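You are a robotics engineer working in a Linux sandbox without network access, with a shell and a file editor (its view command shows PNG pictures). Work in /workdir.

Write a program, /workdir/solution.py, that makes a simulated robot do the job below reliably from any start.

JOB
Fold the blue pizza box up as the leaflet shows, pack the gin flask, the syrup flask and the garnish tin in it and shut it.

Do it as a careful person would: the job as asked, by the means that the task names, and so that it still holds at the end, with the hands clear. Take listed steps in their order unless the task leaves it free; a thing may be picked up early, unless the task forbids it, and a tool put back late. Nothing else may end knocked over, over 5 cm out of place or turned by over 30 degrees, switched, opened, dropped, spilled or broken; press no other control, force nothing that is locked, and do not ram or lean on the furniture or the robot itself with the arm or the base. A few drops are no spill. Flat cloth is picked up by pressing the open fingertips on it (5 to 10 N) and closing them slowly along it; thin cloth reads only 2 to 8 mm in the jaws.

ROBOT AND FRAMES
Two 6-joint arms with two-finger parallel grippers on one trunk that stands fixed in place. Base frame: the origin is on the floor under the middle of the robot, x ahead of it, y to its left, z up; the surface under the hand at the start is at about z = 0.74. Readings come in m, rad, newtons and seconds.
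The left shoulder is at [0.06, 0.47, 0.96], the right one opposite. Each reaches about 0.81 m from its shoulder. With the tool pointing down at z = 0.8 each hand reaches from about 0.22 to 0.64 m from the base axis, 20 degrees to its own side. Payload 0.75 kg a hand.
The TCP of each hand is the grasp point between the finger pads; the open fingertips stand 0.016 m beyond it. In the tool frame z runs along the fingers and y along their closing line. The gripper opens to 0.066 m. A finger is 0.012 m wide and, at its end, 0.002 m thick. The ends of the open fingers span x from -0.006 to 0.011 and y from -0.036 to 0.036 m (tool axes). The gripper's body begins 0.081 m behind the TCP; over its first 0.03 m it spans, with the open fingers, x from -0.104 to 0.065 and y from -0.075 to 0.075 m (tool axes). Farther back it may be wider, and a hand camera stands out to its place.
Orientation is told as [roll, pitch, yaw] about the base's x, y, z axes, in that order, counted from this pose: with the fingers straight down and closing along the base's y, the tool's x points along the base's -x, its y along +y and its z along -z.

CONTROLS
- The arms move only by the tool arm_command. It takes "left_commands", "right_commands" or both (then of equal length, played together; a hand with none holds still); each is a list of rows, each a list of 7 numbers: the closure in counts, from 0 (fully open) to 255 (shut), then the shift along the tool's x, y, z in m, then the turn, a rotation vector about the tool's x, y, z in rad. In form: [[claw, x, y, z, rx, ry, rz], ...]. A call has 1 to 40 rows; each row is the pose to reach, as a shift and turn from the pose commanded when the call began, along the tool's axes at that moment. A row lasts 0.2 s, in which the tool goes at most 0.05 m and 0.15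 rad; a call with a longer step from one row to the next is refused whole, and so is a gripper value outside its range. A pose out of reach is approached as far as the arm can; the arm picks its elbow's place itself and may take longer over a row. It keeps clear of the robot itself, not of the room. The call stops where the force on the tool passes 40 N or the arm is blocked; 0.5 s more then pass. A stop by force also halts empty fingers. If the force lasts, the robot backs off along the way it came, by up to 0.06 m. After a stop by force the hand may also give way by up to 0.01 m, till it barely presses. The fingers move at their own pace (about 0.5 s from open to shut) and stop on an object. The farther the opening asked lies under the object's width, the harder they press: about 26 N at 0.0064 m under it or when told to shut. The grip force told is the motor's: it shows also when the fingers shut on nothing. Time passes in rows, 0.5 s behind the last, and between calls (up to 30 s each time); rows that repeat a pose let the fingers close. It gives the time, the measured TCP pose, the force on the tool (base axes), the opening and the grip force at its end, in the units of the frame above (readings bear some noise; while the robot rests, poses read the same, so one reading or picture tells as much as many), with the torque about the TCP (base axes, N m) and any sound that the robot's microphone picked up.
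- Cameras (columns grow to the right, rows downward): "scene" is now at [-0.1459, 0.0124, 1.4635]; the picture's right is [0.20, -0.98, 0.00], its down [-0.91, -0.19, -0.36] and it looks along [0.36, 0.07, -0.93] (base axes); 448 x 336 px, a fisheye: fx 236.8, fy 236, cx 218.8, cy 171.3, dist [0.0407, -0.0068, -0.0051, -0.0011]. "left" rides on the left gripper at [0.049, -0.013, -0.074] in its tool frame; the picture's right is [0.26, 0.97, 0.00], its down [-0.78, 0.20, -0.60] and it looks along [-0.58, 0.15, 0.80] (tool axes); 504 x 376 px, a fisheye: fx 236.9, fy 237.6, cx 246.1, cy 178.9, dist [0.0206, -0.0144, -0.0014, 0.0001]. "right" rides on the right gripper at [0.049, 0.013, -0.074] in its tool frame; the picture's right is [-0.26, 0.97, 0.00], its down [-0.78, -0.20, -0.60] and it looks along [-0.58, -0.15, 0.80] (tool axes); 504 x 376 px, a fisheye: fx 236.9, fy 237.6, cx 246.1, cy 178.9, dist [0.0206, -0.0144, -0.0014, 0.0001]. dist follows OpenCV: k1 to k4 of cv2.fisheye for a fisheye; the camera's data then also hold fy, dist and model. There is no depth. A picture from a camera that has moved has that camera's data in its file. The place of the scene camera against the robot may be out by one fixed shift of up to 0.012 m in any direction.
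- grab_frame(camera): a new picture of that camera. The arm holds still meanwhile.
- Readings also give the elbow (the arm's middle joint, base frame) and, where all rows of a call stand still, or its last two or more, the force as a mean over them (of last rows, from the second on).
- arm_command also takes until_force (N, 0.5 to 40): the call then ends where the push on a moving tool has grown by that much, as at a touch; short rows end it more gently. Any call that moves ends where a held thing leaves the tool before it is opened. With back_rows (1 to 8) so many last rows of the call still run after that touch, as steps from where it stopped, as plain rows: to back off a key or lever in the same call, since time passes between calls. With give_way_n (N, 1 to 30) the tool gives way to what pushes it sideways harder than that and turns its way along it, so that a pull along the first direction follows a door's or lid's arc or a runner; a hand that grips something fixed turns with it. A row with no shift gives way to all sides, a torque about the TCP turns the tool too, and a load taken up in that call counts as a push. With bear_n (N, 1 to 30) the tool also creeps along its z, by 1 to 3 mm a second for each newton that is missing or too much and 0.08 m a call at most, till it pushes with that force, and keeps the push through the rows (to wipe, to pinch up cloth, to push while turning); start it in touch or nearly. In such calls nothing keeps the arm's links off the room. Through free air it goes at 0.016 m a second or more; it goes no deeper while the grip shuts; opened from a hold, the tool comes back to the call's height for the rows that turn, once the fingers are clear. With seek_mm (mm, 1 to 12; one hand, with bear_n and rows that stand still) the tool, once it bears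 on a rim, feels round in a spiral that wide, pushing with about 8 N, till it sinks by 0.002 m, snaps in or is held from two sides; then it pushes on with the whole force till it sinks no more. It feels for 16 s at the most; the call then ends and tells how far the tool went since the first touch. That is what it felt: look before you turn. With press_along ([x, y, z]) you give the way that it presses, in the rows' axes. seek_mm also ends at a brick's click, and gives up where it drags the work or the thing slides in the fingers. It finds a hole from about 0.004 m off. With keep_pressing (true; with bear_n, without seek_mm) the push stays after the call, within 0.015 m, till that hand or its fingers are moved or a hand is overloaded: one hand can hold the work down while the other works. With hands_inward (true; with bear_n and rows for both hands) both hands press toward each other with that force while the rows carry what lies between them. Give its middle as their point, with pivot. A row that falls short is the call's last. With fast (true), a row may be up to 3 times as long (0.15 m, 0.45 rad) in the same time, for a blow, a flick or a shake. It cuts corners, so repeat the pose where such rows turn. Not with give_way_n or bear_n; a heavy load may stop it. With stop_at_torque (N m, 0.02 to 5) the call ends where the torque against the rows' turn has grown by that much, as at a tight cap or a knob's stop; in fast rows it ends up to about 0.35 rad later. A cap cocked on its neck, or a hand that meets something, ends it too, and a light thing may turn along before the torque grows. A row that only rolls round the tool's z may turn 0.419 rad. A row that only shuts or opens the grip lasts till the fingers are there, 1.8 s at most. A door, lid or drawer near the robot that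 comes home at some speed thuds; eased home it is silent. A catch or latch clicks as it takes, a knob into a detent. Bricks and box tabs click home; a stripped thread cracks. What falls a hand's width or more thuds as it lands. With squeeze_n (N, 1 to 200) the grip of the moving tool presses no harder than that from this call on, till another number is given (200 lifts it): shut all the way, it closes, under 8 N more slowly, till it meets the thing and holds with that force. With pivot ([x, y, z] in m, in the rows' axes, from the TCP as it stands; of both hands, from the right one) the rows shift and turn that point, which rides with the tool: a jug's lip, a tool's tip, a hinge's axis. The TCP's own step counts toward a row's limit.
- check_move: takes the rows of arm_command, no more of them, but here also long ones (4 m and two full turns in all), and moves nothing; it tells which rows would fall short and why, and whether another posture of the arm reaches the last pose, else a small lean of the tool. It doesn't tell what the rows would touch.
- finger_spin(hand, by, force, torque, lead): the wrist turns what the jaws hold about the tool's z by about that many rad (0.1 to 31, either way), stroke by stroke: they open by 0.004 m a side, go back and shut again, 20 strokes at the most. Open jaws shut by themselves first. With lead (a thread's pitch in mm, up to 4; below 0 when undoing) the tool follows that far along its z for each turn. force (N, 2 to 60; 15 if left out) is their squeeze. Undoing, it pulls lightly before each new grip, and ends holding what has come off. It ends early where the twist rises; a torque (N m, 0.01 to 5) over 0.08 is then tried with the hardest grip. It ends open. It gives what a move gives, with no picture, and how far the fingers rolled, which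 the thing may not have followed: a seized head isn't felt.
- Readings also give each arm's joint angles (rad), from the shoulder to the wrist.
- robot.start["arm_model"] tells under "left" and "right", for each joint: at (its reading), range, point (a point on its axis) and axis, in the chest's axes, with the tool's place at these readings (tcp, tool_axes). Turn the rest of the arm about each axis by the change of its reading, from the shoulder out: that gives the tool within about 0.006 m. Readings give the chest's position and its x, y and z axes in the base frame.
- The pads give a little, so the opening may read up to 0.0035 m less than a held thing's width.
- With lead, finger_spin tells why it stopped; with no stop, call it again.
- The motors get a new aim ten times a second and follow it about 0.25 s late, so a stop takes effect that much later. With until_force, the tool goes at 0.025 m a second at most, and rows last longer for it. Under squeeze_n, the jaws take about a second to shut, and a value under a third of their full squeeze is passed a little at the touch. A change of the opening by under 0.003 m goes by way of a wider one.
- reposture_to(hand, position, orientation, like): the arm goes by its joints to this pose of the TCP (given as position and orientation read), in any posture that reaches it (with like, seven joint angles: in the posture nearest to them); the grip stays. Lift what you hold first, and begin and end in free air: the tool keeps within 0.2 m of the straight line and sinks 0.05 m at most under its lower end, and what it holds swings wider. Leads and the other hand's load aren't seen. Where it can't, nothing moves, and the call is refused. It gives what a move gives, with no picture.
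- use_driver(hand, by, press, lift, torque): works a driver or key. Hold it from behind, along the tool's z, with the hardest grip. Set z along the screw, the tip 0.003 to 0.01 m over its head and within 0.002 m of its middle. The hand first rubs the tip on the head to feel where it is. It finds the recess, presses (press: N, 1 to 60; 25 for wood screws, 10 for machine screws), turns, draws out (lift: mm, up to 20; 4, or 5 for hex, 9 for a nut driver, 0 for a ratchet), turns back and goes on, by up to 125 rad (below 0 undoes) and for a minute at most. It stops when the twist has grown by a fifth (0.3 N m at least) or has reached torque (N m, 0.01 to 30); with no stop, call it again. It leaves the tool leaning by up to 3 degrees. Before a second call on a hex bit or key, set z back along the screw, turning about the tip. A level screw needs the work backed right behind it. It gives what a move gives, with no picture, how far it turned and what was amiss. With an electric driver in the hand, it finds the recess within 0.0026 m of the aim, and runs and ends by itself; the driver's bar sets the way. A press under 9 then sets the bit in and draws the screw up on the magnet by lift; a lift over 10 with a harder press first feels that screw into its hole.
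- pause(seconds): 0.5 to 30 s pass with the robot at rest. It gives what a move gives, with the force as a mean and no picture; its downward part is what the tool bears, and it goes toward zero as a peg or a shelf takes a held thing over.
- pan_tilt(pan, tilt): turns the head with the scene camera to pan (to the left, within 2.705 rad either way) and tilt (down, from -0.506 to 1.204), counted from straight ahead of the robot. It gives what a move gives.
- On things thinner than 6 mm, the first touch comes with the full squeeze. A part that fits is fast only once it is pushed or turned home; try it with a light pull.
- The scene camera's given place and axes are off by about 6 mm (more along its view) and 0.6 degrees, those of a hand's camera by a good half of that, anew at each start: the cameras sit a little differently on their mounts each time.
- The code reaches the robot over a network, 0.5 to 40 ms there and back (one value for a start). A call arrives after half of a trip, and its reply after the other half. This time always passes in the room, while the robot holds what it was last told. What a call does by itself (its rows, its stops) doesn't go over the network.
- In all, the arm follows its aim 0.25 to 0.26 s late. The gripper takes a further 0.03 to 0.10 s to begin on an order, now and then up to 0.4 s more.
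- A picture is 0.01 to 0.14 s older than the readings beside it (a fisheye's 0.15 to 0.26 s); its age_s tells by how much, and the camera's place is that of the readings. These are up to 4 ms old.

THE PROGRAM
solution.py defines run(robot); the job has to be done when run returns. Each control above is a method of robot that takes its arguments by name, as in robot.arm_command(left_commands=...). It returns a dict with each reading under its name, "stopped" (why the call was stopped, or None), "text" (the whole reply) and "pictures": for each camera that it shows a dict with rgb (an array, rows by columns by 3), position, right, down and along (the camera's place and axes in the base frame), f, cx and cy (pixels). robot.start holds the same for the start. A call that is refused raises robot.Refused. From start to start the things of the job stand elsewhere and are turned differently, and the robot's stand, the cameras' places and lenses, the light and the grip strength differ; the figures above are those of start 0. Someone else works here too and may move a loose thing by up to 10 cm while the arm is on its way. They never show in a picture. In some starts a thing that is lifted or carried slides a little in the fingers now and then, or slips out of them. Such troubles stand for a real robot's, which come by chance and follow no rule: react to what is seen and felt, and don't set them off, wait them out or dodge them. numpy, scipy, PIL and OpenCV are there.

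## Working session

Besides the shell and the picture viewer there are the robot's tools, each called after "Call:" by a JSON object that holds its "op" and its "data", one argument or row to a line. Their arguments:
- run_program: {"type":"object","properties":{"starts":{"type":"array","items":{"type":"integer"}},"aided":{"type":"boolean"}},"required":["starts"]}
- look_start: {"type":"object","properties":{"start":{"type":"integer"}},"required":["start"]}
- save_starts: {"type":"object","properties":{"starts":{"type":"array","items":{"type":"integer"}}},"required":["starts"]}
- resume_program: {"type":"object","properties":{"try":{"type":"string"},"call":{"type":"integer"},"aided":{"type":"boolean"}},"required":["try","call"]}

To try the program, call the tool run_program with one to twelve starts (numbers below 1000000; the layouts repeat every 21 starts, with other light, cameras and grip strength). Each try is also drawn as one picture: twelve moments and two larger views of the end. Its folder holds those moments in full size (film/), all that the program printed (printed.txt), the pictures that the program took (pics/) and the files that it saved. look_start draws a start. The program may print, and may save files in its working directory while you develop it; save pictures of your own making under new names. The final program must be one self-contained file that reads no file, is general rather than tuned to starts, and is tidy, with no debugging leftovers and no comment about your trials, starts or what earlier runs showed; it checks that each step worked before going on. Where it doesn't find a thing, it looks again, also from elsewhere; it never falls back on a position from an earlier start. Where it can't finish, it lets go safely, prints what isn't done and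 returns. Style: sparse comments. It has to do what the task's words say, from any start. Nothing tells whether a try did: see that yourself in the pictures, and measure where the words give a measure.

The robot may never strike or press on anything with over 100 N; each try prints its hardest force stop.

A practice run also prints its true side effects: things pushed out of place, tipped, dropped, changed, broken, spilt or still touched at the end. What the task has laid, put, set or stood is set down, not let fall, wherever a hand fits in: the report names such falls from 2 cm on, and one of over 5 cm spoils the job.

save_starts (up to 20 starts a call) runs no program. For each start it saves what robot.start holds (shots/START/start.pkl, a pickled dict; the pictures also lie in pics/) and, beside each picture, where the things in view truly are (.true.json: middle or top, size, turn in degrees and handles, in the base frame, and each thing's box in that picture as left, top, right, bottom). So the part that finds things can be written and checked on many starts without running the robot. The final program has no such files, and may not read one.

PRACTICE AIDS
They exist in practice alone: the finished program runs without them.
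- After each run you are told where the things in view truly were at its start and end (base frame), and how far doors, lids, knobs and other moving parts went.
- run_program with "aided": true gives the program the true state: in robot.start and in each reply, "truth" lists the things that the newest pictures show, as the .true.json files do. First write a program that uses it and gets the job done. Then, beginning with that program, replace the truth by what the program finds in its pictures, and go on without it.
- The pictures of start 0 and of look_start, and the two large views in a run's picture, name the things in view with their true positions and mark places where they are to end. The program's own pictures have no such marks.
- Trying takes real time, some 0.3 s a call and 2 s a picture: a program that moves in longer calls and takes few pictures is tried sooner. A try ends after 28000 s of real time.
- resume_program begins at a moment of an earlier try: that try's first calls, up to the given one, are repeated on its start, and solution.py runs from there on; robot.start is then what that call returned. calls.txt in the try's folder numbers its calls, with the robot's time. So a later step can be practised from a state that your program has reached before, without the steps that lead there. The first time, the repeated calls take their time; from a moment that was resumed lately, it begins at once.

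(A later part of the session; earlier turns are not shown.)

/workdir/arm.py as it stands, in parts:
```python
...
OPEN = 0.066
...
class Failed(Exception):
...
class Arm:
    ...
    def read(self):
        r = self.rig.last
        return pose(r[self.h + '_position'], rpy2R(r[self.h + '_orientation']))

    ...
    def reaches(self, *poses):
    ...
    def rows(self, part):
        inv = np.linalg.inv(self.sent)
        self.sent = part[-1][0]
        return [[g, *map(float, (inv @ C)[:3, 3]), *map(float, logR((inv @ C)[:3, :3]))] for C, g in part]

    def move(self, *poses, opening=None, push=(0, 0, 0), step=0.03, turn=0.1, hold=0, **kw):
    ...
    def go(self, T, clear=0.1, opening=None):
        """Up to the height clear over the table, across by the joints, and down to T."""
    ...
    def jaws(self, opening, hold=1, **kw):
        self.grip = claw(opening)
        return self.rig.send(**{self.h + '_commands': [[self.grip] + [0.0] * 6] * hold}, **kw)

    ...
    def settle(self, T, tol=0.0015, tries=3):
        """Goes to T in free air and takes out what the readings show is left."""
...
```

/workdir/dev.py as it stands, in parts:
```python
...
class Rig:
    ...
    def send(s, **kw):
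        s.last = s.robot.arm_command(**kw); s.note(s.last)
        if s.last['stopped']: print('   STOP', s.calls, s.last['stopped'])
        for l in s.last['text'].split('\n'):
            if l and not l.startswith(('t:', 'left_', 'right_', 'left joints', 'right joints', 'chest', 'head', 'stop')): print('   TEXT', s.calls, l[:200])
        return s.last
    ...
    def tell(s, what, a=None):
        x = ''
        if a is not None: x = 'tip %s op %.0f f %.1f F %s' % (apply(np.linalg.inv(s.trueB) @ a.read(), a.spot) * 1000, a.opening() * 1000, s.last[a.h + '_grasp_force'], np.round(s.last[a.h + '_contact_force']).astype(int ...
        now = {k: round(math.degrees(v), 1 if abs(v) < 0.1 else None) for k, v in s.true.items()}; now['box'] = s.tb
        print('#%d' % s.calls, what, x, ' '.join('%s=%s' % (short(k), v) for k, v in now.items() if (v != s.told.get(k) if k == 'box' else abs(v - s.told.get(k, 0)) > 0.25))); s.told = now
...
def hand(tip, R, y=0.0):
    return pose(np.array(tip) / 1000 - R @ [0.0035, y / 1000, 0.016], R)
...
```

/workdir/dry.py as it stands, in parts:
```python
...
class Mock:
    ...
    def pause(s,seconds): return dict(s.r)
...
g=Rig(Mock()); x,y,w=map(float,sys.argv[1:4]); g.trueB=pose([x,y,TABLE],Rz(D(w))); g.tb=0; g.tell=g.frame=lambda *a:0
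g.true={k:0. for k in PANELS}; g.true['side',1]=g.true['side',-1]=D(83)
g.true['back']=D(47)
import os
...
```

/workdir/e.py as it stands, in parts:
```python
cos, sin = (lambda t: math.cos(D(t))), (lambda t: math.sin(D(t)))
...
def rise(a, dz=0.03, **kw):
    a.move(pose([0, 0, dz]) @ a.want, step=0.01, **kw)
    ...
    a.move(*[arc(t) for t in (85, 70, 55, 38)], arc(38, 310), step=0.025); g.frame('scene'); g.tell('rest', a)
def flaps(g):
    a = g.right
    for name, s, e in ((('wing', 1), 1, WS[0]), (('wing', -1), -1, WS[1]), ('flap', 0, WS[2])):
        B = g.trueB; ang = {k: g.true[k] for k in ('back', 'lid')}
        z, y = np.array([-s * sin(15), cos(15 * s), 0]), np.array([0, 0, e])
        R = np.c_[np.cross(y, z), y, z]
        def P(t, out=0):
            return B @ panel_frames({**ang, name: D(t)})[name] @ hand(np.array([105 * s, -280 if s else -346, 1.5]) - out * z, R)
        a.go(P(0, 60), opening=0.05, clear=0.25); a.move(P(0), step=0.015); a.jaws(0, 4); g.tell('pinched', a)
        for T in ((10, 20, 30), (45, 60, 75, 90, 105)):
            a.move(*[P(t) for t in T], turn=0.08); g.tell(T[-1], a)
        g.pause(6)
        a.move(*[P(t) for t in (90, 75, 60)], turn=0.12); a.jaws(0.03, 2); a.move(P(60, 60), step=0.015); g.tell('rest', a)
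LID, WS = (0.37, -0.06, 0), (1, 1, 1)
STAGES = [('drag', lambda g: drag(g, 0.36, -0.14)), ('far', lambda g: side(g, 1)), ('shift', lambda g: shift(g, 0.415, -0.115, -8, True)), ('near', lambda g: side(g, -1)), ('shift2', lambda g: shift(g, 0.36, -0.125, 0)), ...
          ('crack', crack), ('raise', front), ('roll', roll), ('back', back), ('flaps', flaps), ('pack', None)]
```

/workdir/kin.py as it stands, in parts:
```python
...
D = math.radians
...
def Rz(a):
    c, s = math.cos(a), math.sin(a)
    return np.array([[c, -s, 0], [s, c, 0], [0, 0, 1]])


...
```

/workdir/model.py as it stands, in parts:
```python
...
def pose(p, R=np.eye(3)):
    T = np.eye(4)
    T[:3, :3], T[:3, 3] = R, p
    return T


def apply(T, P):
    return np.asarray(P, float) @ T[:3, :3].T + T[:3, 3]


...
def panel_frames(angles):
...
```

View /workdir/runs/058_start12/film.png

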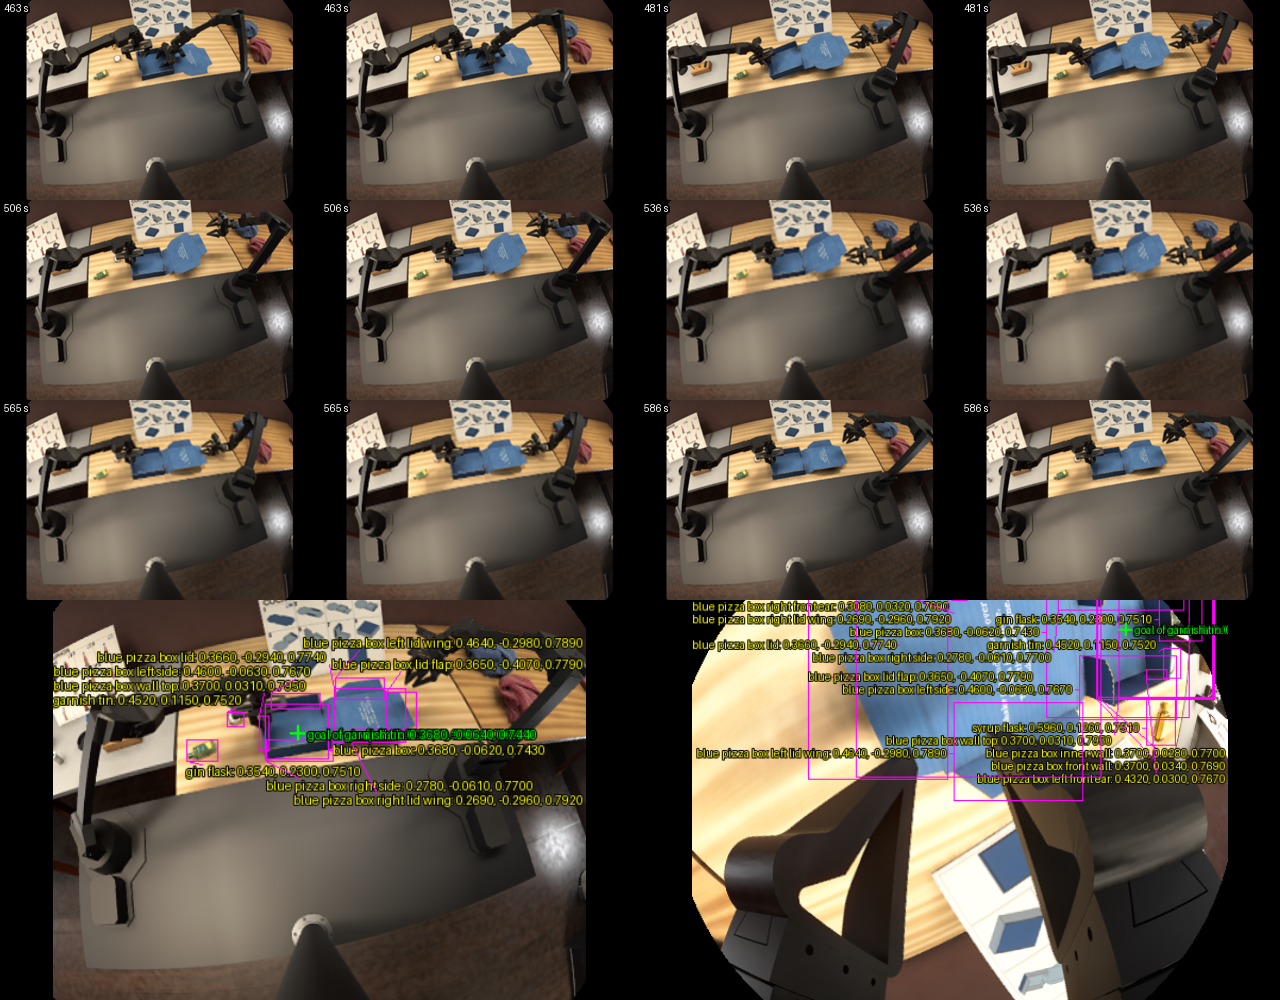

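```bash
cd /workdir
python3 - <<'E'
s=open('arm.py').read()
s+='''

def together(a, poses_a, b, poses_b, step=0.01):
    """Moves both arms through their poses, leg by leg in step."""
    if not (a.reaches(*poses_a) and b.reaches(*poses_b)):
        raise Failed('the hands cannot reach the lid')
    plans = [], []
    for leg in zip(poses_a, poses_b):
        parts = [arm.plan([T], [None], [(0, 0, 0)], step, 0.1) for arm, T in zip((a, b), leg)]
        n = max(map(len, parts))
        for plan, part in zip(plans, parts):
            plan += [part[k * len(part) // n] for k in range(n)]
    return a.rig.send(**{arm.h + '_commands': arm.rows(plan) for arm, plan in zip((a, b), plans)})
'''
open('arm.py','w').write(s)
s=open('e.py').read()
a=s.index("def flaps(g):")
b=s.index("LID, WS")
s=s[:a]+'''def wing(g, s):
    a = g.right; a.spot = np.array([0.0035, 0, 0.016])
    B = g.trueB; ang = {k: g.true[k] for k in ('back', 'lid')}
    z, y = np.array([-s * sin(12), cos(12), 0]), np.array([0, 0, 1])
    def P(t, slack=0, out=0):
        return B @ panel_frames({**ang, ('wing', s): D(t)})['wing', s] @ hand(np.array([112 * s, -313, 1.5]) + (20 - out) * z, np.c_[np.cross(y, z), y, z] @ Rz(-s * D(slack)))
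    a.go(P(0, 0, 60), opening=0.05, clear=0.2); a.settle(P(0, 0, 35)); a.move(P(0), step=0.012); a.jaws(0.009, 3); g.tell('forked', a)
    for T in ((0, 10, 20, 30), (45, 60, 75, 90, 105)):
        a.move(*[P(t, 21) for t in T], turn=0.08); g.tell(T[-1], a)
    g.pause(6)
    a.move(P(90, 21), P(75, 21), P(60, 5), turn=0.12); a.jaws(0.03, 2); a.move(P(60, 0, 60), step=0.015); g.tell('rest', a)
def flap(g):
    a = g.right; a.spot = np.array([0.0035, 0, 0.016])
    B = g.trueB; b0, l0 = g.true['back'], g.true['lid']
    def P(t, out=0):
        return B @ panel_frames({'back': b0 - (b0 - D(16)) * t / 144, 'lid': l0, 'flap': D(t)})['flap'] @ hand([0, -352 - out, 1.5], np.array([[-1, 0, 0], [0, 0, 1], [0, 1, 0]]))
    a.go(P(0, 50), opening=OPEN, clear=0.2); a.settle(P(0, 35)); a.move(P(0), step=0.012); a.jaws(0, 4); g.tell('pinched', a)
    for T in ((10, 20, 30), (45, 60, 75, 90, 105), (120, 132, 144)):
        a.move(*[P(t) for t in T], turn=0.08); g.tell(T[-1], a)
    g.pause(10)
    a.move(*[P(t) for t in (130, 115, 100, 88)], turn=0.12); a.jaws(0.03, 2); a.move(pose([0, 0, 0.09]) @ P(88, 20), step=0.015); g.tell('rest', a)
def frame_of(y, z):
    y = np.array(y, float) / np.linalg.norm(y); z = np.array(z, float); z = z - y * (z @ y); z /= np.linalg.norm(z)
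    return np.c_[np.cross(y, z), y, z]
def shut(g):
    a, l = g.right, g.left; B = g.trueB; a.spot = np.array([0.0035, 0.033, 0.016])
    def lid(t):
        bend = min(8, max(0, t - 36) / 7)
        return panel_frames({'back': D(min(91, t - bend)), 'lid': D(max(bend, t - 91))})['lid']
    def P(t, x=113, off=0, deep=27):
        F = lid(t); e = np.interp(t, (36, 90, 120, 180), (5, 15, 32, 58))
        R = frame_of(F[:3, :3] @ [-math.sqrt(66 ** 2 - deep ** 2), 0, -deep], [0, cos(e), -sin(e)])
        return B @ hand(apply(F, np.array([x - 60, -267.6, -off - 1]) / 1000) * 1000, R, 33)
    def L(t, x=-84):
        return B @ hand(apply(lid(t), np.array([x, -285, 26]) / 1000) * 1000, frame_of([0, 0.75, -0.66], [0.45, -0.6, -0.68]))
    t0 = math.degrees(g.true['back'] + g.true['lid'])
    a.go(pose([0, -0.12, 0]) @ P(t0, 118, 15), opening=OPEN, clear=0.24); a.move(P(t0, 118, 15), step=0.015); g.tell('under', a)
    for T in ((t0 + 5, 55, 70, 85), (100, 110, 118)):
        a.move(*[P(t, 118) for t in T], step=0.015); g.tell(T[-1], a)
    l.jaws(0.03, 2); rise(l, 0.07); l.spot = np.array([0.0035, 0, 0.016]); g.tell('free')
    l.go(pose([0, 0.04, 0]) @ L(118, -135), clear=0.12, opening=0.002); l.settle(L(118, -120)); g.tell('beside', l)
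    together(a, [P(118, 105), P(118, 84)], l, [L(118, -105), L(118)], 0.005); g.tell('squeezed', l)
    for T in ((124, 130), (137, 144), (150, 156)):
        together(a, [P(t, 84) for t in T], l, [L(t) for t in T], 0.008); g.tell(T[-1], l)
    together(a, [P(156, 108)], l, [L(156, -120)], 0.008); g.tell('let go', a)
    def K(t, f, out=0):
        F = panel_frames({'back': D(91), 'lid': D(t - 91), 'flap': D(f)})['flap']
        return B @ pose([0, out / 1000, 0]) @ hand(apply(F, [-0.025, -0.351, -0.001]) * 1000, frame_of([1, 0, 0], [0, -cos(30), -sin(30)]) @ Rz(FL))
    l.move(pose([0, 0.07, 0.01]) @ l.want); l.go(K(158, 85, 25), clear=0.1); l.settle(K(158, 85, 15)); g.tell('front', l)
    together(a, [P(158, 108)], l, [K(158, 106)], 0.005); g.tell('flap', l)
    together(a, [P(t, 108) for t in (164, 170)], l, [K(164, 104), K(170, 100)], 0.005); g.tell('flap in', l)
    l.move(pose([0, 0.04, 0.03]) @ l.want, step=0.01); g.tell('away', l)
    a.move(P(175, 112), P(180, 112), push=(0, 0, -12), step=0.005); g.tell('pressed', a)
    g.pause(8); rise(a, 0.06); g.tell('shut'); g.pause(10); g.tell('later')
FL = 0
'''+s[b:].replace("('flaps', flaps), ('pack', None)","('wing1', lambda g: wing(g, 1)), ('wing2', lambda g: wing(g, -1)), ('flap', flap), ('shut', shut), ('end', None)")
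open('e.py','w').write(s)
s=open('dry.py').read()
s=s.replace("g.true['back']=D(47)","g.true['back']=D(36)")
open('dry.py','w').write(s)
E
cp runs/058_start12/cp_flaps.pkl runs/058_start12/cp_wing1.pkl
python3 dry.py 0.37 -0.06 0 back wing1 wing2 flap shut
```

```text
back ok 
   left 0.531 [ 0.92  0.66  1.2  -0.21  0.5   0.88] [1.02 0.85 1.63 0.09 1.07 1.12]
   right 0.506 [-0.52 -0.08  1.36 -0.    0.91 -1.22] [0.9  0.59 2.28 1.3  1.64 1.53]
wing1 ok 
   right 0.486 [-0.13  0.31  1.48  0.77  0.99 -2.69] [ 0.06  0.65  1.96  0.92  1.55 -0.5 ]
wing2 ok 
   right 0.249 [-0.41 -0.33  2.49  0.9   0.84 -1.26] [ 0.08 -0.02  2.79  1.45  1.15  1.57]
flap ok 
   right 0.448 [-0.33  0.05  1.68 -0.74  1.   -0.81] [0.78 0.81 2.2  0.99 1.71 1.12]
shut the hands cannot reach the lid [29, 818, 492] ["raise Failed('the hands cannot reach the lid')"]

   left 0.537 [ 1.02  0.28  1.16 -1.61  0.22  1.09] [ 1.35  0.85  1.94 -0.2   1.21  2.91]
   right 0.533 [-0.34  0.71  1.19  1.    1.28 -2.87] [ 0.54  0.89  1.67  1.25  1.78 -1.54]
```

```bash
cd /workdir && ls && wc -l *.py
```

```text
an1.py
an2.py
an3.py
an4.py
an5.py
an6.py
an7.py
arm.py
ba.py
bot0.py
cam.py
crop.py
dev.py
dry.py
e.py
e030.py
e_main.py
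fit5.pkl
fit9.pkl
geo0.py
geo1.py
geo2.py
geo3.py
half.txt
kin.py
lib0.py
mk.py
mk.sh
model.py
o.sh
ortho.py
ortho2.py
ov.py
pics
runs
sheet.py
shots
solution.py
start0
sv.py
t.py
tips.py
tips2.pkl
tips2.py
tips3.py
tips4.py
tips5.py
v
x.py
    16 an1.py
    13 an2.py
    21 an3.py
    26 an4.py
    20 an5.py
    16 an6.py
    14 an7.py
   170 arm.py
    30 ba.py
    50 bot0.py
    43 cam.py
    14 crop.py
    70 dev.py
    33 dry.py
   263 e.py
    42 e030.py
    91 e_main.py
    19 geo0.py
    13 geo1.py
    45 geo2.py
    10 geo3.py
    86 kin.py
    30 lib0.py
     7 mk.py
   200 model.py
    13 ortho.py
    13 ortho2.py
    18 ov.py
    14 sheet.py
   779 solution.py
    14 sv.py
    11 t.py
    52 tips.py
    39 tips2.py
    23 tips3.py
    25 tips4.py
    11 tips5.py
    20 x.py
  2374 total
```

```bash
cd /workdir && cat kin.py arm.py dev.py
```

```text
import math
import re
import numpy as np
from scipy.spatial.transform import Rotation as Rot

D = math.radians
R0 = np.diag([-1.0, 1.0, -1.0])
SIDE = {'left': -1.0, 'right': 1.0}
L1, L2, L3, A1 = 0.3059, 0.3, 0.1998, 0.1963


def Rx(a):
    c, s = math.cos(a), math.sin(a)
    return np.array([[1, 0, 0], [0, c, -s], [0, s, c]])


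def Ry(a):
    c, s = math.cos(a), math.sin(a)
    return np.array([[c, 0, s], [0, 1, 0], [-s, 0, c]])


def Rz(a):
    c, s = math.cos(a), math.sin(a)
    return np.array([[c, -s, 0], [s, c, 0], [0, 0, 1]])


def rpy2R(o):
    return Rz(o[2]) @ Ry(o[1]) @ Rx(o[0]) @ R0


def logR(R):
    return Rot.from_matrix(R).as_rotvec()


def expR(v):
    return Rot.from_rotvec(v).as_matrix()


def shoulder(h):
    return np.array([0.06, -0.47 * SIDE[h], 0.96])


def fk(h, q, jac=False):
    s = SIDE[h]
    S = shoulder(h)
    Ra = Rz(s * q[0])
    E = S + Ra @ Ry(q[1] + A1) @ [0, 0, L1]
    Rf = Ra @ Ry(q[1] + q[2])
    W = E + Rf[:, 2] * L2
    Rg = Rf @ Rz(s * q[3])
    R = Rg @ Ry(q[4]) @ Rz(s * q[5])
    p = W + R[:, 2] * L3
    if not jac:
        return p, R
    ax = [np.array([0, 0, s]), Ra[:, 1], Ra[:, 1], s * Rf[:, 2], Rg[:, 1], s * R[:, 2]]
    pt = [S, S, E, W, W, W]
    return p, R, np.array([np.r_[np.cross(a, p - o), a] for a, o in zip(ax, pt)]).T


def ik(h, p, R, near=None):
    s = SIDE[h]
    w = p - R[:, 2] * L3 - shoulder(h)
    d = np.linalg.norm(w)
    if d > L1 + L2 - 1e-4:
        return None
    head = math.atan2(w[1], w[0])
    lean = math.atan2(math.hypot(w[0], w[1]), w[2])
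    a = math.acos((L1 * L1 + d * d - L2 * L2) / (2 * L1 * d))
    b = math.acos((L2 * L2 + d * d - L1 * L1) / (2 * L2 * d))
    q2 = lean - a - A1
    q3 = lean + b - q2
    M = (Rz(head) @ Ry(q2 + q3)).T @ R
    q5 = math.acos(np.clip(M[2, 2], -1, 1))
    q4 = math.atan2(M[1, 2], M[0, 2])
    q6 = math.atan2(M[2, 1], -M[2, 0])
    q = np.array([s * head, q2, q3, s * q4, q5, s * q6])
    if near is not None:
        wrap = lambda x: (x + math.pi) % (2 * math.pi) - math.pi
        alt = q * [1, 1, 1, 1, -1, 1] + [0, 0, 0, math.pi, 0, math.pi]
        cands = [near + wrap(c - near) for c in (q, alt)]
        q = min(cands, key=lambda c: np.abs(c - near).sum())
    return q


def q6(r, h):
    return np.delete(np.array(r[h + '_joint angles']), 2)
TABLE = 0.74
OPEN = 0.066
FRICTION = np.array([3, 20, 9, 5, 5, 5]) / 1000
SAG = np.array([0, 14, -2, 0, 12, 0]) / 1000
YIELD = np.array([5.5, 3.5, 2.3, 10, 8, 40]) / 1000
LOW = np.array([-3.0, -1.75, 0.25, -3.0, -1.8, -3.0])
HIGH = np.array([3.0, 1.18, 3.0, 3.0, 2.15, 3.0])


class Failed(Exception):
    pass


def blend(A, B, k):
    return pose(A[:3, 3] + (B[:3, 3] - A[:3, 3]) * k, A[:3, :3] @ expR(logR(A[:3, :3].T @ B[:3, :3]) * k))


def apart(A, B):
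    return np.linalg.norm(A[:3, 3] - B[:3, 3]), np.linalg.norm(logR(A[:3, :3].T @ B[:3, :3]))


def claw(opening):
    return int(round(255 * (1 - np.clip(opening / OPEN, 0, 1))))


class Arm:
    """One arm: keeps the commanded pose and leads the joints by their friction and sag."""

    def __init__(self, rig, h):
        self.rig, self.h = rig, h
        self.want = self.read()
        self.sent = self.want.copy()
        self.q = ik(h, self.want[:3, 3], self.want[:3, :3], q6(rig.last, h))
        self.lead = np.zeros(6)
        self.trim = np.zeros(6)
        self.force, self.spot = np.zeros(3), np.array([0.0035, 0, 0.016])
        self.grip = claw(self.opening())
        self.mount = mount_guess(h)

    def read(self):
        r = self.rig.last
        return pose(r[self.h + '_position'], rpy2R(r[self.h + '_orientation']))

    def opening(self):
        return self.rig.last[self.h + '_opening']

    def solve(self, T, near=None):
        q = ik(self.h, T[:3, 3], T[:3, :3], self.q if near is None else near)
        return q if q is not None and (q > LOW).all() and (q < HIGH).all() else None

    def strain(self, q, force):
        """How far the joints give when the fingertip pushes with this force."""
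        _, R, J = fk(self.h, q, True)
        return YIELD * (J.T @ np.r_[force, np.cross(R @ self.spot, force)])

    def command(self):
        return pose(*fk(self.h, self.q + self.lead * FRICTION - SAG + self.trim + self.strain(self.q, self.force)))

    def plan(self, poses, opening, push, step, turn):
        """Commanded poses and claw values along the straight legs through poses."""
        out, last = [], self.sent
        for T, width, F in zip(poses, opening, push):
            start, F0, F = self.want, self.force, self.force if F is None else np.array(F, float)
            d, a = apart(start, T)
            n = max(1, math.ceil(max(d / step, a / turn, np.linalg.norm(F - F0) / 4) - 1e-6))
            self.grip = self.grip if width is None else claw(width)
            for k in range(1, n + 1):
                q = self.solve(blend(start, T, k / n))
                self.lead = np.clip(self.lead + (q - self.q) / 0.003 + self.strain(q, (F - F0) / n) / 0.006, -1, 1)
                self.q, self.force = q, F0 + (F - F0) * k / n
                C = self.command()
                d, a = apart(last, C)
                m = max(1, math.ceil(max(d / 0.048, a / 0.145)))
                out += [(blend(last, C, j / m), self.grip) for j in range(1, m + 1)]
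                last = C
            self.want = T
        return out

    def reaches(self, *poses):
        start, q = self.want, self.q
        for T in poses:
            for k in np.linspace(0, 1, 9)[1:]:
                q = self.solve(blend(start, T, k), q)
                if q is None:
                    return False
            start = T
        return True

    def rows(self, part):
        inv = np.linalg.inv(self.sent)
        self.sent = part[-1][0]
        return [[g, *map(float, (inv @ C)[:3, 3]), *map(float, logR((inv @ C)[:3, :3]))] for C, g in part]

    def move(self, *poses, opening=None, push=(0, 0, 0), step=0.03, turn=0.1, hold=0, **kw):
        if not self.reaches(*poses):
            raise Failed('the %s hand cannot reach %s' % (self.h, np.round(poses[-1][:3, 3], 3)))
        opening, push = (v if isinstance(v, list) else [v] * len(poses) for v in (opening, push))
        plan = self.plan(poses, opening, push, step, turn)
        plan += plan[-1:] * hold
        while plan:
            part = plan[:40]
            r = self.rig.send(**{self.h + '_commands': self.rows(part)}, **kw)
            if 'out of reach' in r['text']:
                raise Failed('the %s hand was held back' % self.h)
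            if r['stopped'] and 'held thing' in r['stopped']:
                self.sent = self.read()
                plan = plan[max(0, int(re.search(r'row (\d+)', r['stopped'])[1]) - 1):]
                plan.insert(0, (blend(self.sent, plan[0][0], 0.5), plan[0][1]))
            elif r['stopped']:
                self.want = self.sent = self.read()
                self.q, self.lead, self.force = self.solve(self.want), np.zeros(6), np.zeros(3)
                break
            else:
                plan = plan[40:]
        return r

    def go(self, T, clear=0.1, opening=None):
        """Up to the height clear over the table, across by the joints, and down to T."""
        def over(P):
            return pose(P[:3, 3] + [0, 0, max(0.0, TABLE + clear - apply(P, [0, 0, 0.016])[2])], P[:3, :3])

        q0, q1 = self.solve(over(self.want)), ik(self.h, over(T)[:3, 3], T[:3, :3])
        if q0 is None or q1 is None:
            raise Failed('the %s hand cannot get to %s' % (self.h, np.round(T[:3, 3], 3)))
        n = 1 + int(np.abs(q1 - q0).max() / 0.14)
        way = [over(pose(*fk(self.h, q0 + (q1 - q0) * k / n))) for k in range(n + 1)]
        return self.move(*way, T, opening=[None] + [opening] * (n + 1), step=0.04, turn=0.14)

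    def jaws(self, opening, hold=1, **kw):
        self.grip = claw(opening)
        return self.rig.send(**{self.h + '_commands': [[self.grip] + [0.0] * 6] * hold}, **kw)

    def rest(self):
        """Drops the lead: the joints' friction keeps the pose and the push."""
        self.lead = np.zeros(6)
        return self.rig.send(**{self.h + '_commands': self.rows([(self.command(), self.grip)])})

    def settle(self, T, tol=0.0015, tries=3):
        """Goes to T in free air and takes out what the readings show is left."""
        self.move(T, step=0.02)
        for _ in range(tries):
            now = self.read()
            d, a = apart(now, T)
            if d < tol and a < 6 * tol:
                break
            q = self.solve(now)
            sent = ik(self.h, self.sent[:3, 3], self.sent[:3, :3], q)
            self.trim = np.clip(sent - q + SAG - self.lead * FRICTION, -0.025, 0.025)
            self.want, self.q = now, q
            self.move(T)

    def look(self):
        self.rig.pause(0.5)
        cam = Cam(self.rig.frame(self.h))
        C = self.read() @ self.mount
        cam.p, cam.R = C[:3, 3], C[:3, :3]
        return cam


def together(a, poses_a, b, poses_b, step=0.01):
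    """Moves both arms through their poses, leg by leg in step."""
    if not (a.reaches(*poses_a) and b.reaches(*poses_b)):
        raise Failed('the hands cannot reach the lid')
    plans = [], []
    for leg in zip(poses_a, poses_b):
        parts = [arm.plan([T], [None], [(0, 0, 0)], step, 0.1) for arm, T in zip((a, b), leg)]
        n = max(map(len, parts))
        for plan, part in zip(plans, parts):
            plan += [part[k * len(part) // n] for k in range(n)]
    return a.rig.send(**{arm.h + '_commands': arm.rows(plan) for arm, plan in zip((a, b), plans)})
import pickle, base64
np.set_printoptions(suppress=True, linewidth=200, precision=1)
LOG = []
import builtins
def print(*a, **k):
    with open('out.txt', 'a') as f: builtins.print(*a, file=f, **k)
NAMES = {'left side': ('side', 1), 'right side': ('side', -1), 'front wall': 'front', 'wall top': 'top', 'inner wall': 'inner', 'back wall': 'back', 'lid': 'lid', 'lid flap': 'flap',
         'left lid wing': ('wing', 1), 'right lid wing': ('wing', -1), 'left front ear': ('ear', 1, 1), 'left back ear': ('ear', 1, -1), 'right front ear': ('ear', -1, 1), 'right back ear': ('ear', -1, -1)}
def short(k): return k if isinstance(k, str) else k[0][0] + ''.join('+' if s > 0 else '-' for s in k[1:])
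class Rig:
    def __init__(s, robot):
        s.robot = robot; s.last = robot.start; s.true = {}; s.trueB = None; s.calls = 0; s.things = {}; s.told = {}; s.note(s.last, 0)
        s.left, s.right = Arm(s, 'left'), Arm(s, 'right')
        if STATE:
            st = pickle.loads(base64.b64decode(STATE))
            for h in SIDE: vars(getattr(s, h)).update(st.pop(h))
            vars(s).update(st)
        else:
            for a in (s.left, s.right):
                a.sent = pose(a.sent[:3, 3] + [0, 0, 0.003], R0)
                a.mount = fit_mount(a.h, [s.last['pictures'][a.h]])[0]
    def mark(s, name):
        st = {k: v for k, v in vars(s).items() if k not in ('robot', 'last', 'left', 'right')}
        for h in SIDE: st[h] = {k: v for k, v in vars(getattr(s, h)).items() if k != 'rig'}
        pickle.dump(st, open('cp_%s.pkl' % name, 'wb')); print('--', name, 'call', s.calls, 't %.0f' % s.last['t'])
    def note(s, r, n=1):
        s.calls += n
        for t in r.get('truth', []):
            n = t['name'].replace('blue pizza box ', ''); s.things[n] = t
            if 'now' in t and n in NAMES: s.true[NAMES[n]] = D(t['now'])
            if n == 'blue pizza box': s.trueB = pose([*t['centre'][:2], 0.74], Rz(D(t['yaw'] - 180))); s.tb = (*t['centre'], (t['yaw']) % 360 - 180, t['tilt'])
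        LOG.append(dict(r={a: b for a, b in r.items() if a not in ('scene', 'left', 'right', 'arm_model')}, last={a: b for a, b in s.last.items() if a not in ('text', 'pictures', 'truth', 'scene', 'left', 'right', 'arm_model')}, true=dict(s.true), trueB=s.trueB, call=s.calls, mount={h: getattr(s, h).mount for h in SIDE if hasattr(s, h)}))
    def send(s, **kw):
        s.last = s.robot.arm_command(**kw); s.note(s.last)
        if s.last['stopped']: print('   STOP', s.calls, s.last['stopped'])
        for l in s.last['text'].split('\n'):
            if l and not l.startswith(('t:', 'left_', 'right_', 'left joints', 'right joints', 'chest', 'head', 'stop')): print('   TEXT', s.calls, l[:200])
        return s.last
    def frame(s, c):
        r = s.robot.grab_frame(camera=c); s.note(r); return r['pictures'][c]
    def pause(s, t):
        s.last = s.robot.pause(seconds=t); s.note(s.last)
    def head(s, pan, tilt):
        s.last = s.robot.pan_tilt(pan=pan, tilt=tilt); s.note(s.last)
    def tell(s, what, a=None):
        x = ''
        if a is not None: x = 'tip %s op %.0f f %.1f F %s' % (apply(np.linalg.inv(s.trueB) @ a.read(), a.spot) * 1000, a.opening() * 1000, s.last[a.h + '_grasp_force'], np.round(s.last[a.h + '_contact_force']).astype(int))
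        now = {k: round(math.degrees(v), 1 if abs(v) < 0.1 else None) for k, v in s.true.items()}; now['box'] = s.tb
        print('#%d' % s.calls, what, x, ' '.join('%s=%s' % (short(k), v) for k, v in now.items() if (v != s.told.get(k) if k == 'box' else abs(v - s.told.get(k, 0)) > 0.25))); s.told = now
def run(robot):
    g = Rig(robot)
    try:
        names = [n for n, _ in STAGES]
        for name, f in STAGES[names.index(FROM) if STATE else 0:]:
            g.mark(name)
            if name == UNTIL: break
            f(g)
    except Failed as e: print('FAILED', e)
    finally: pickle.dump(LOG, open('log.pkl', 'wb'))
def hand(tip, R, y=0.0):
    return pose(np.array(tip) / 1000 - R @ [0.0035, y / 1000, 0.016], R)
def aim(yaw, roll=0, pitch=0):
    # closing line (tool y) along box heading yaw; roll lifts the +y finger; pitch leans the body to tool +x
    return Rz(D(yaw - 90)) @ R0 @ Rx(-D(roll)) @ Ry(-D(pitch))
def locate(g, a, B=None, free=None):
    cam = a.look(); B0 = g.trueB if B is None else B
    Bh, ang, good, sure = fit_box(cam, B0, g.true, free, spread=(0.008, 0.008, 0.002, 0.03, 0.03, 0.03), about=a.read()[:3, 3])
    T = np.linalg.inv(Bh) @ a.read()
    print('  fit', g.calls, good, 'corr', (apply(Bh, T[:3, 3]) - apply(B0, T[:3, 3])) * 1000, np.degrees(logR(Bh[:3, :3] @ B0[:3, :3].T)))
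    return Bh if np.linalg.norm(apply(Bh, T[:3, 3]) - apply(B0, T[:3, 3])) < 0.011 else B0
```

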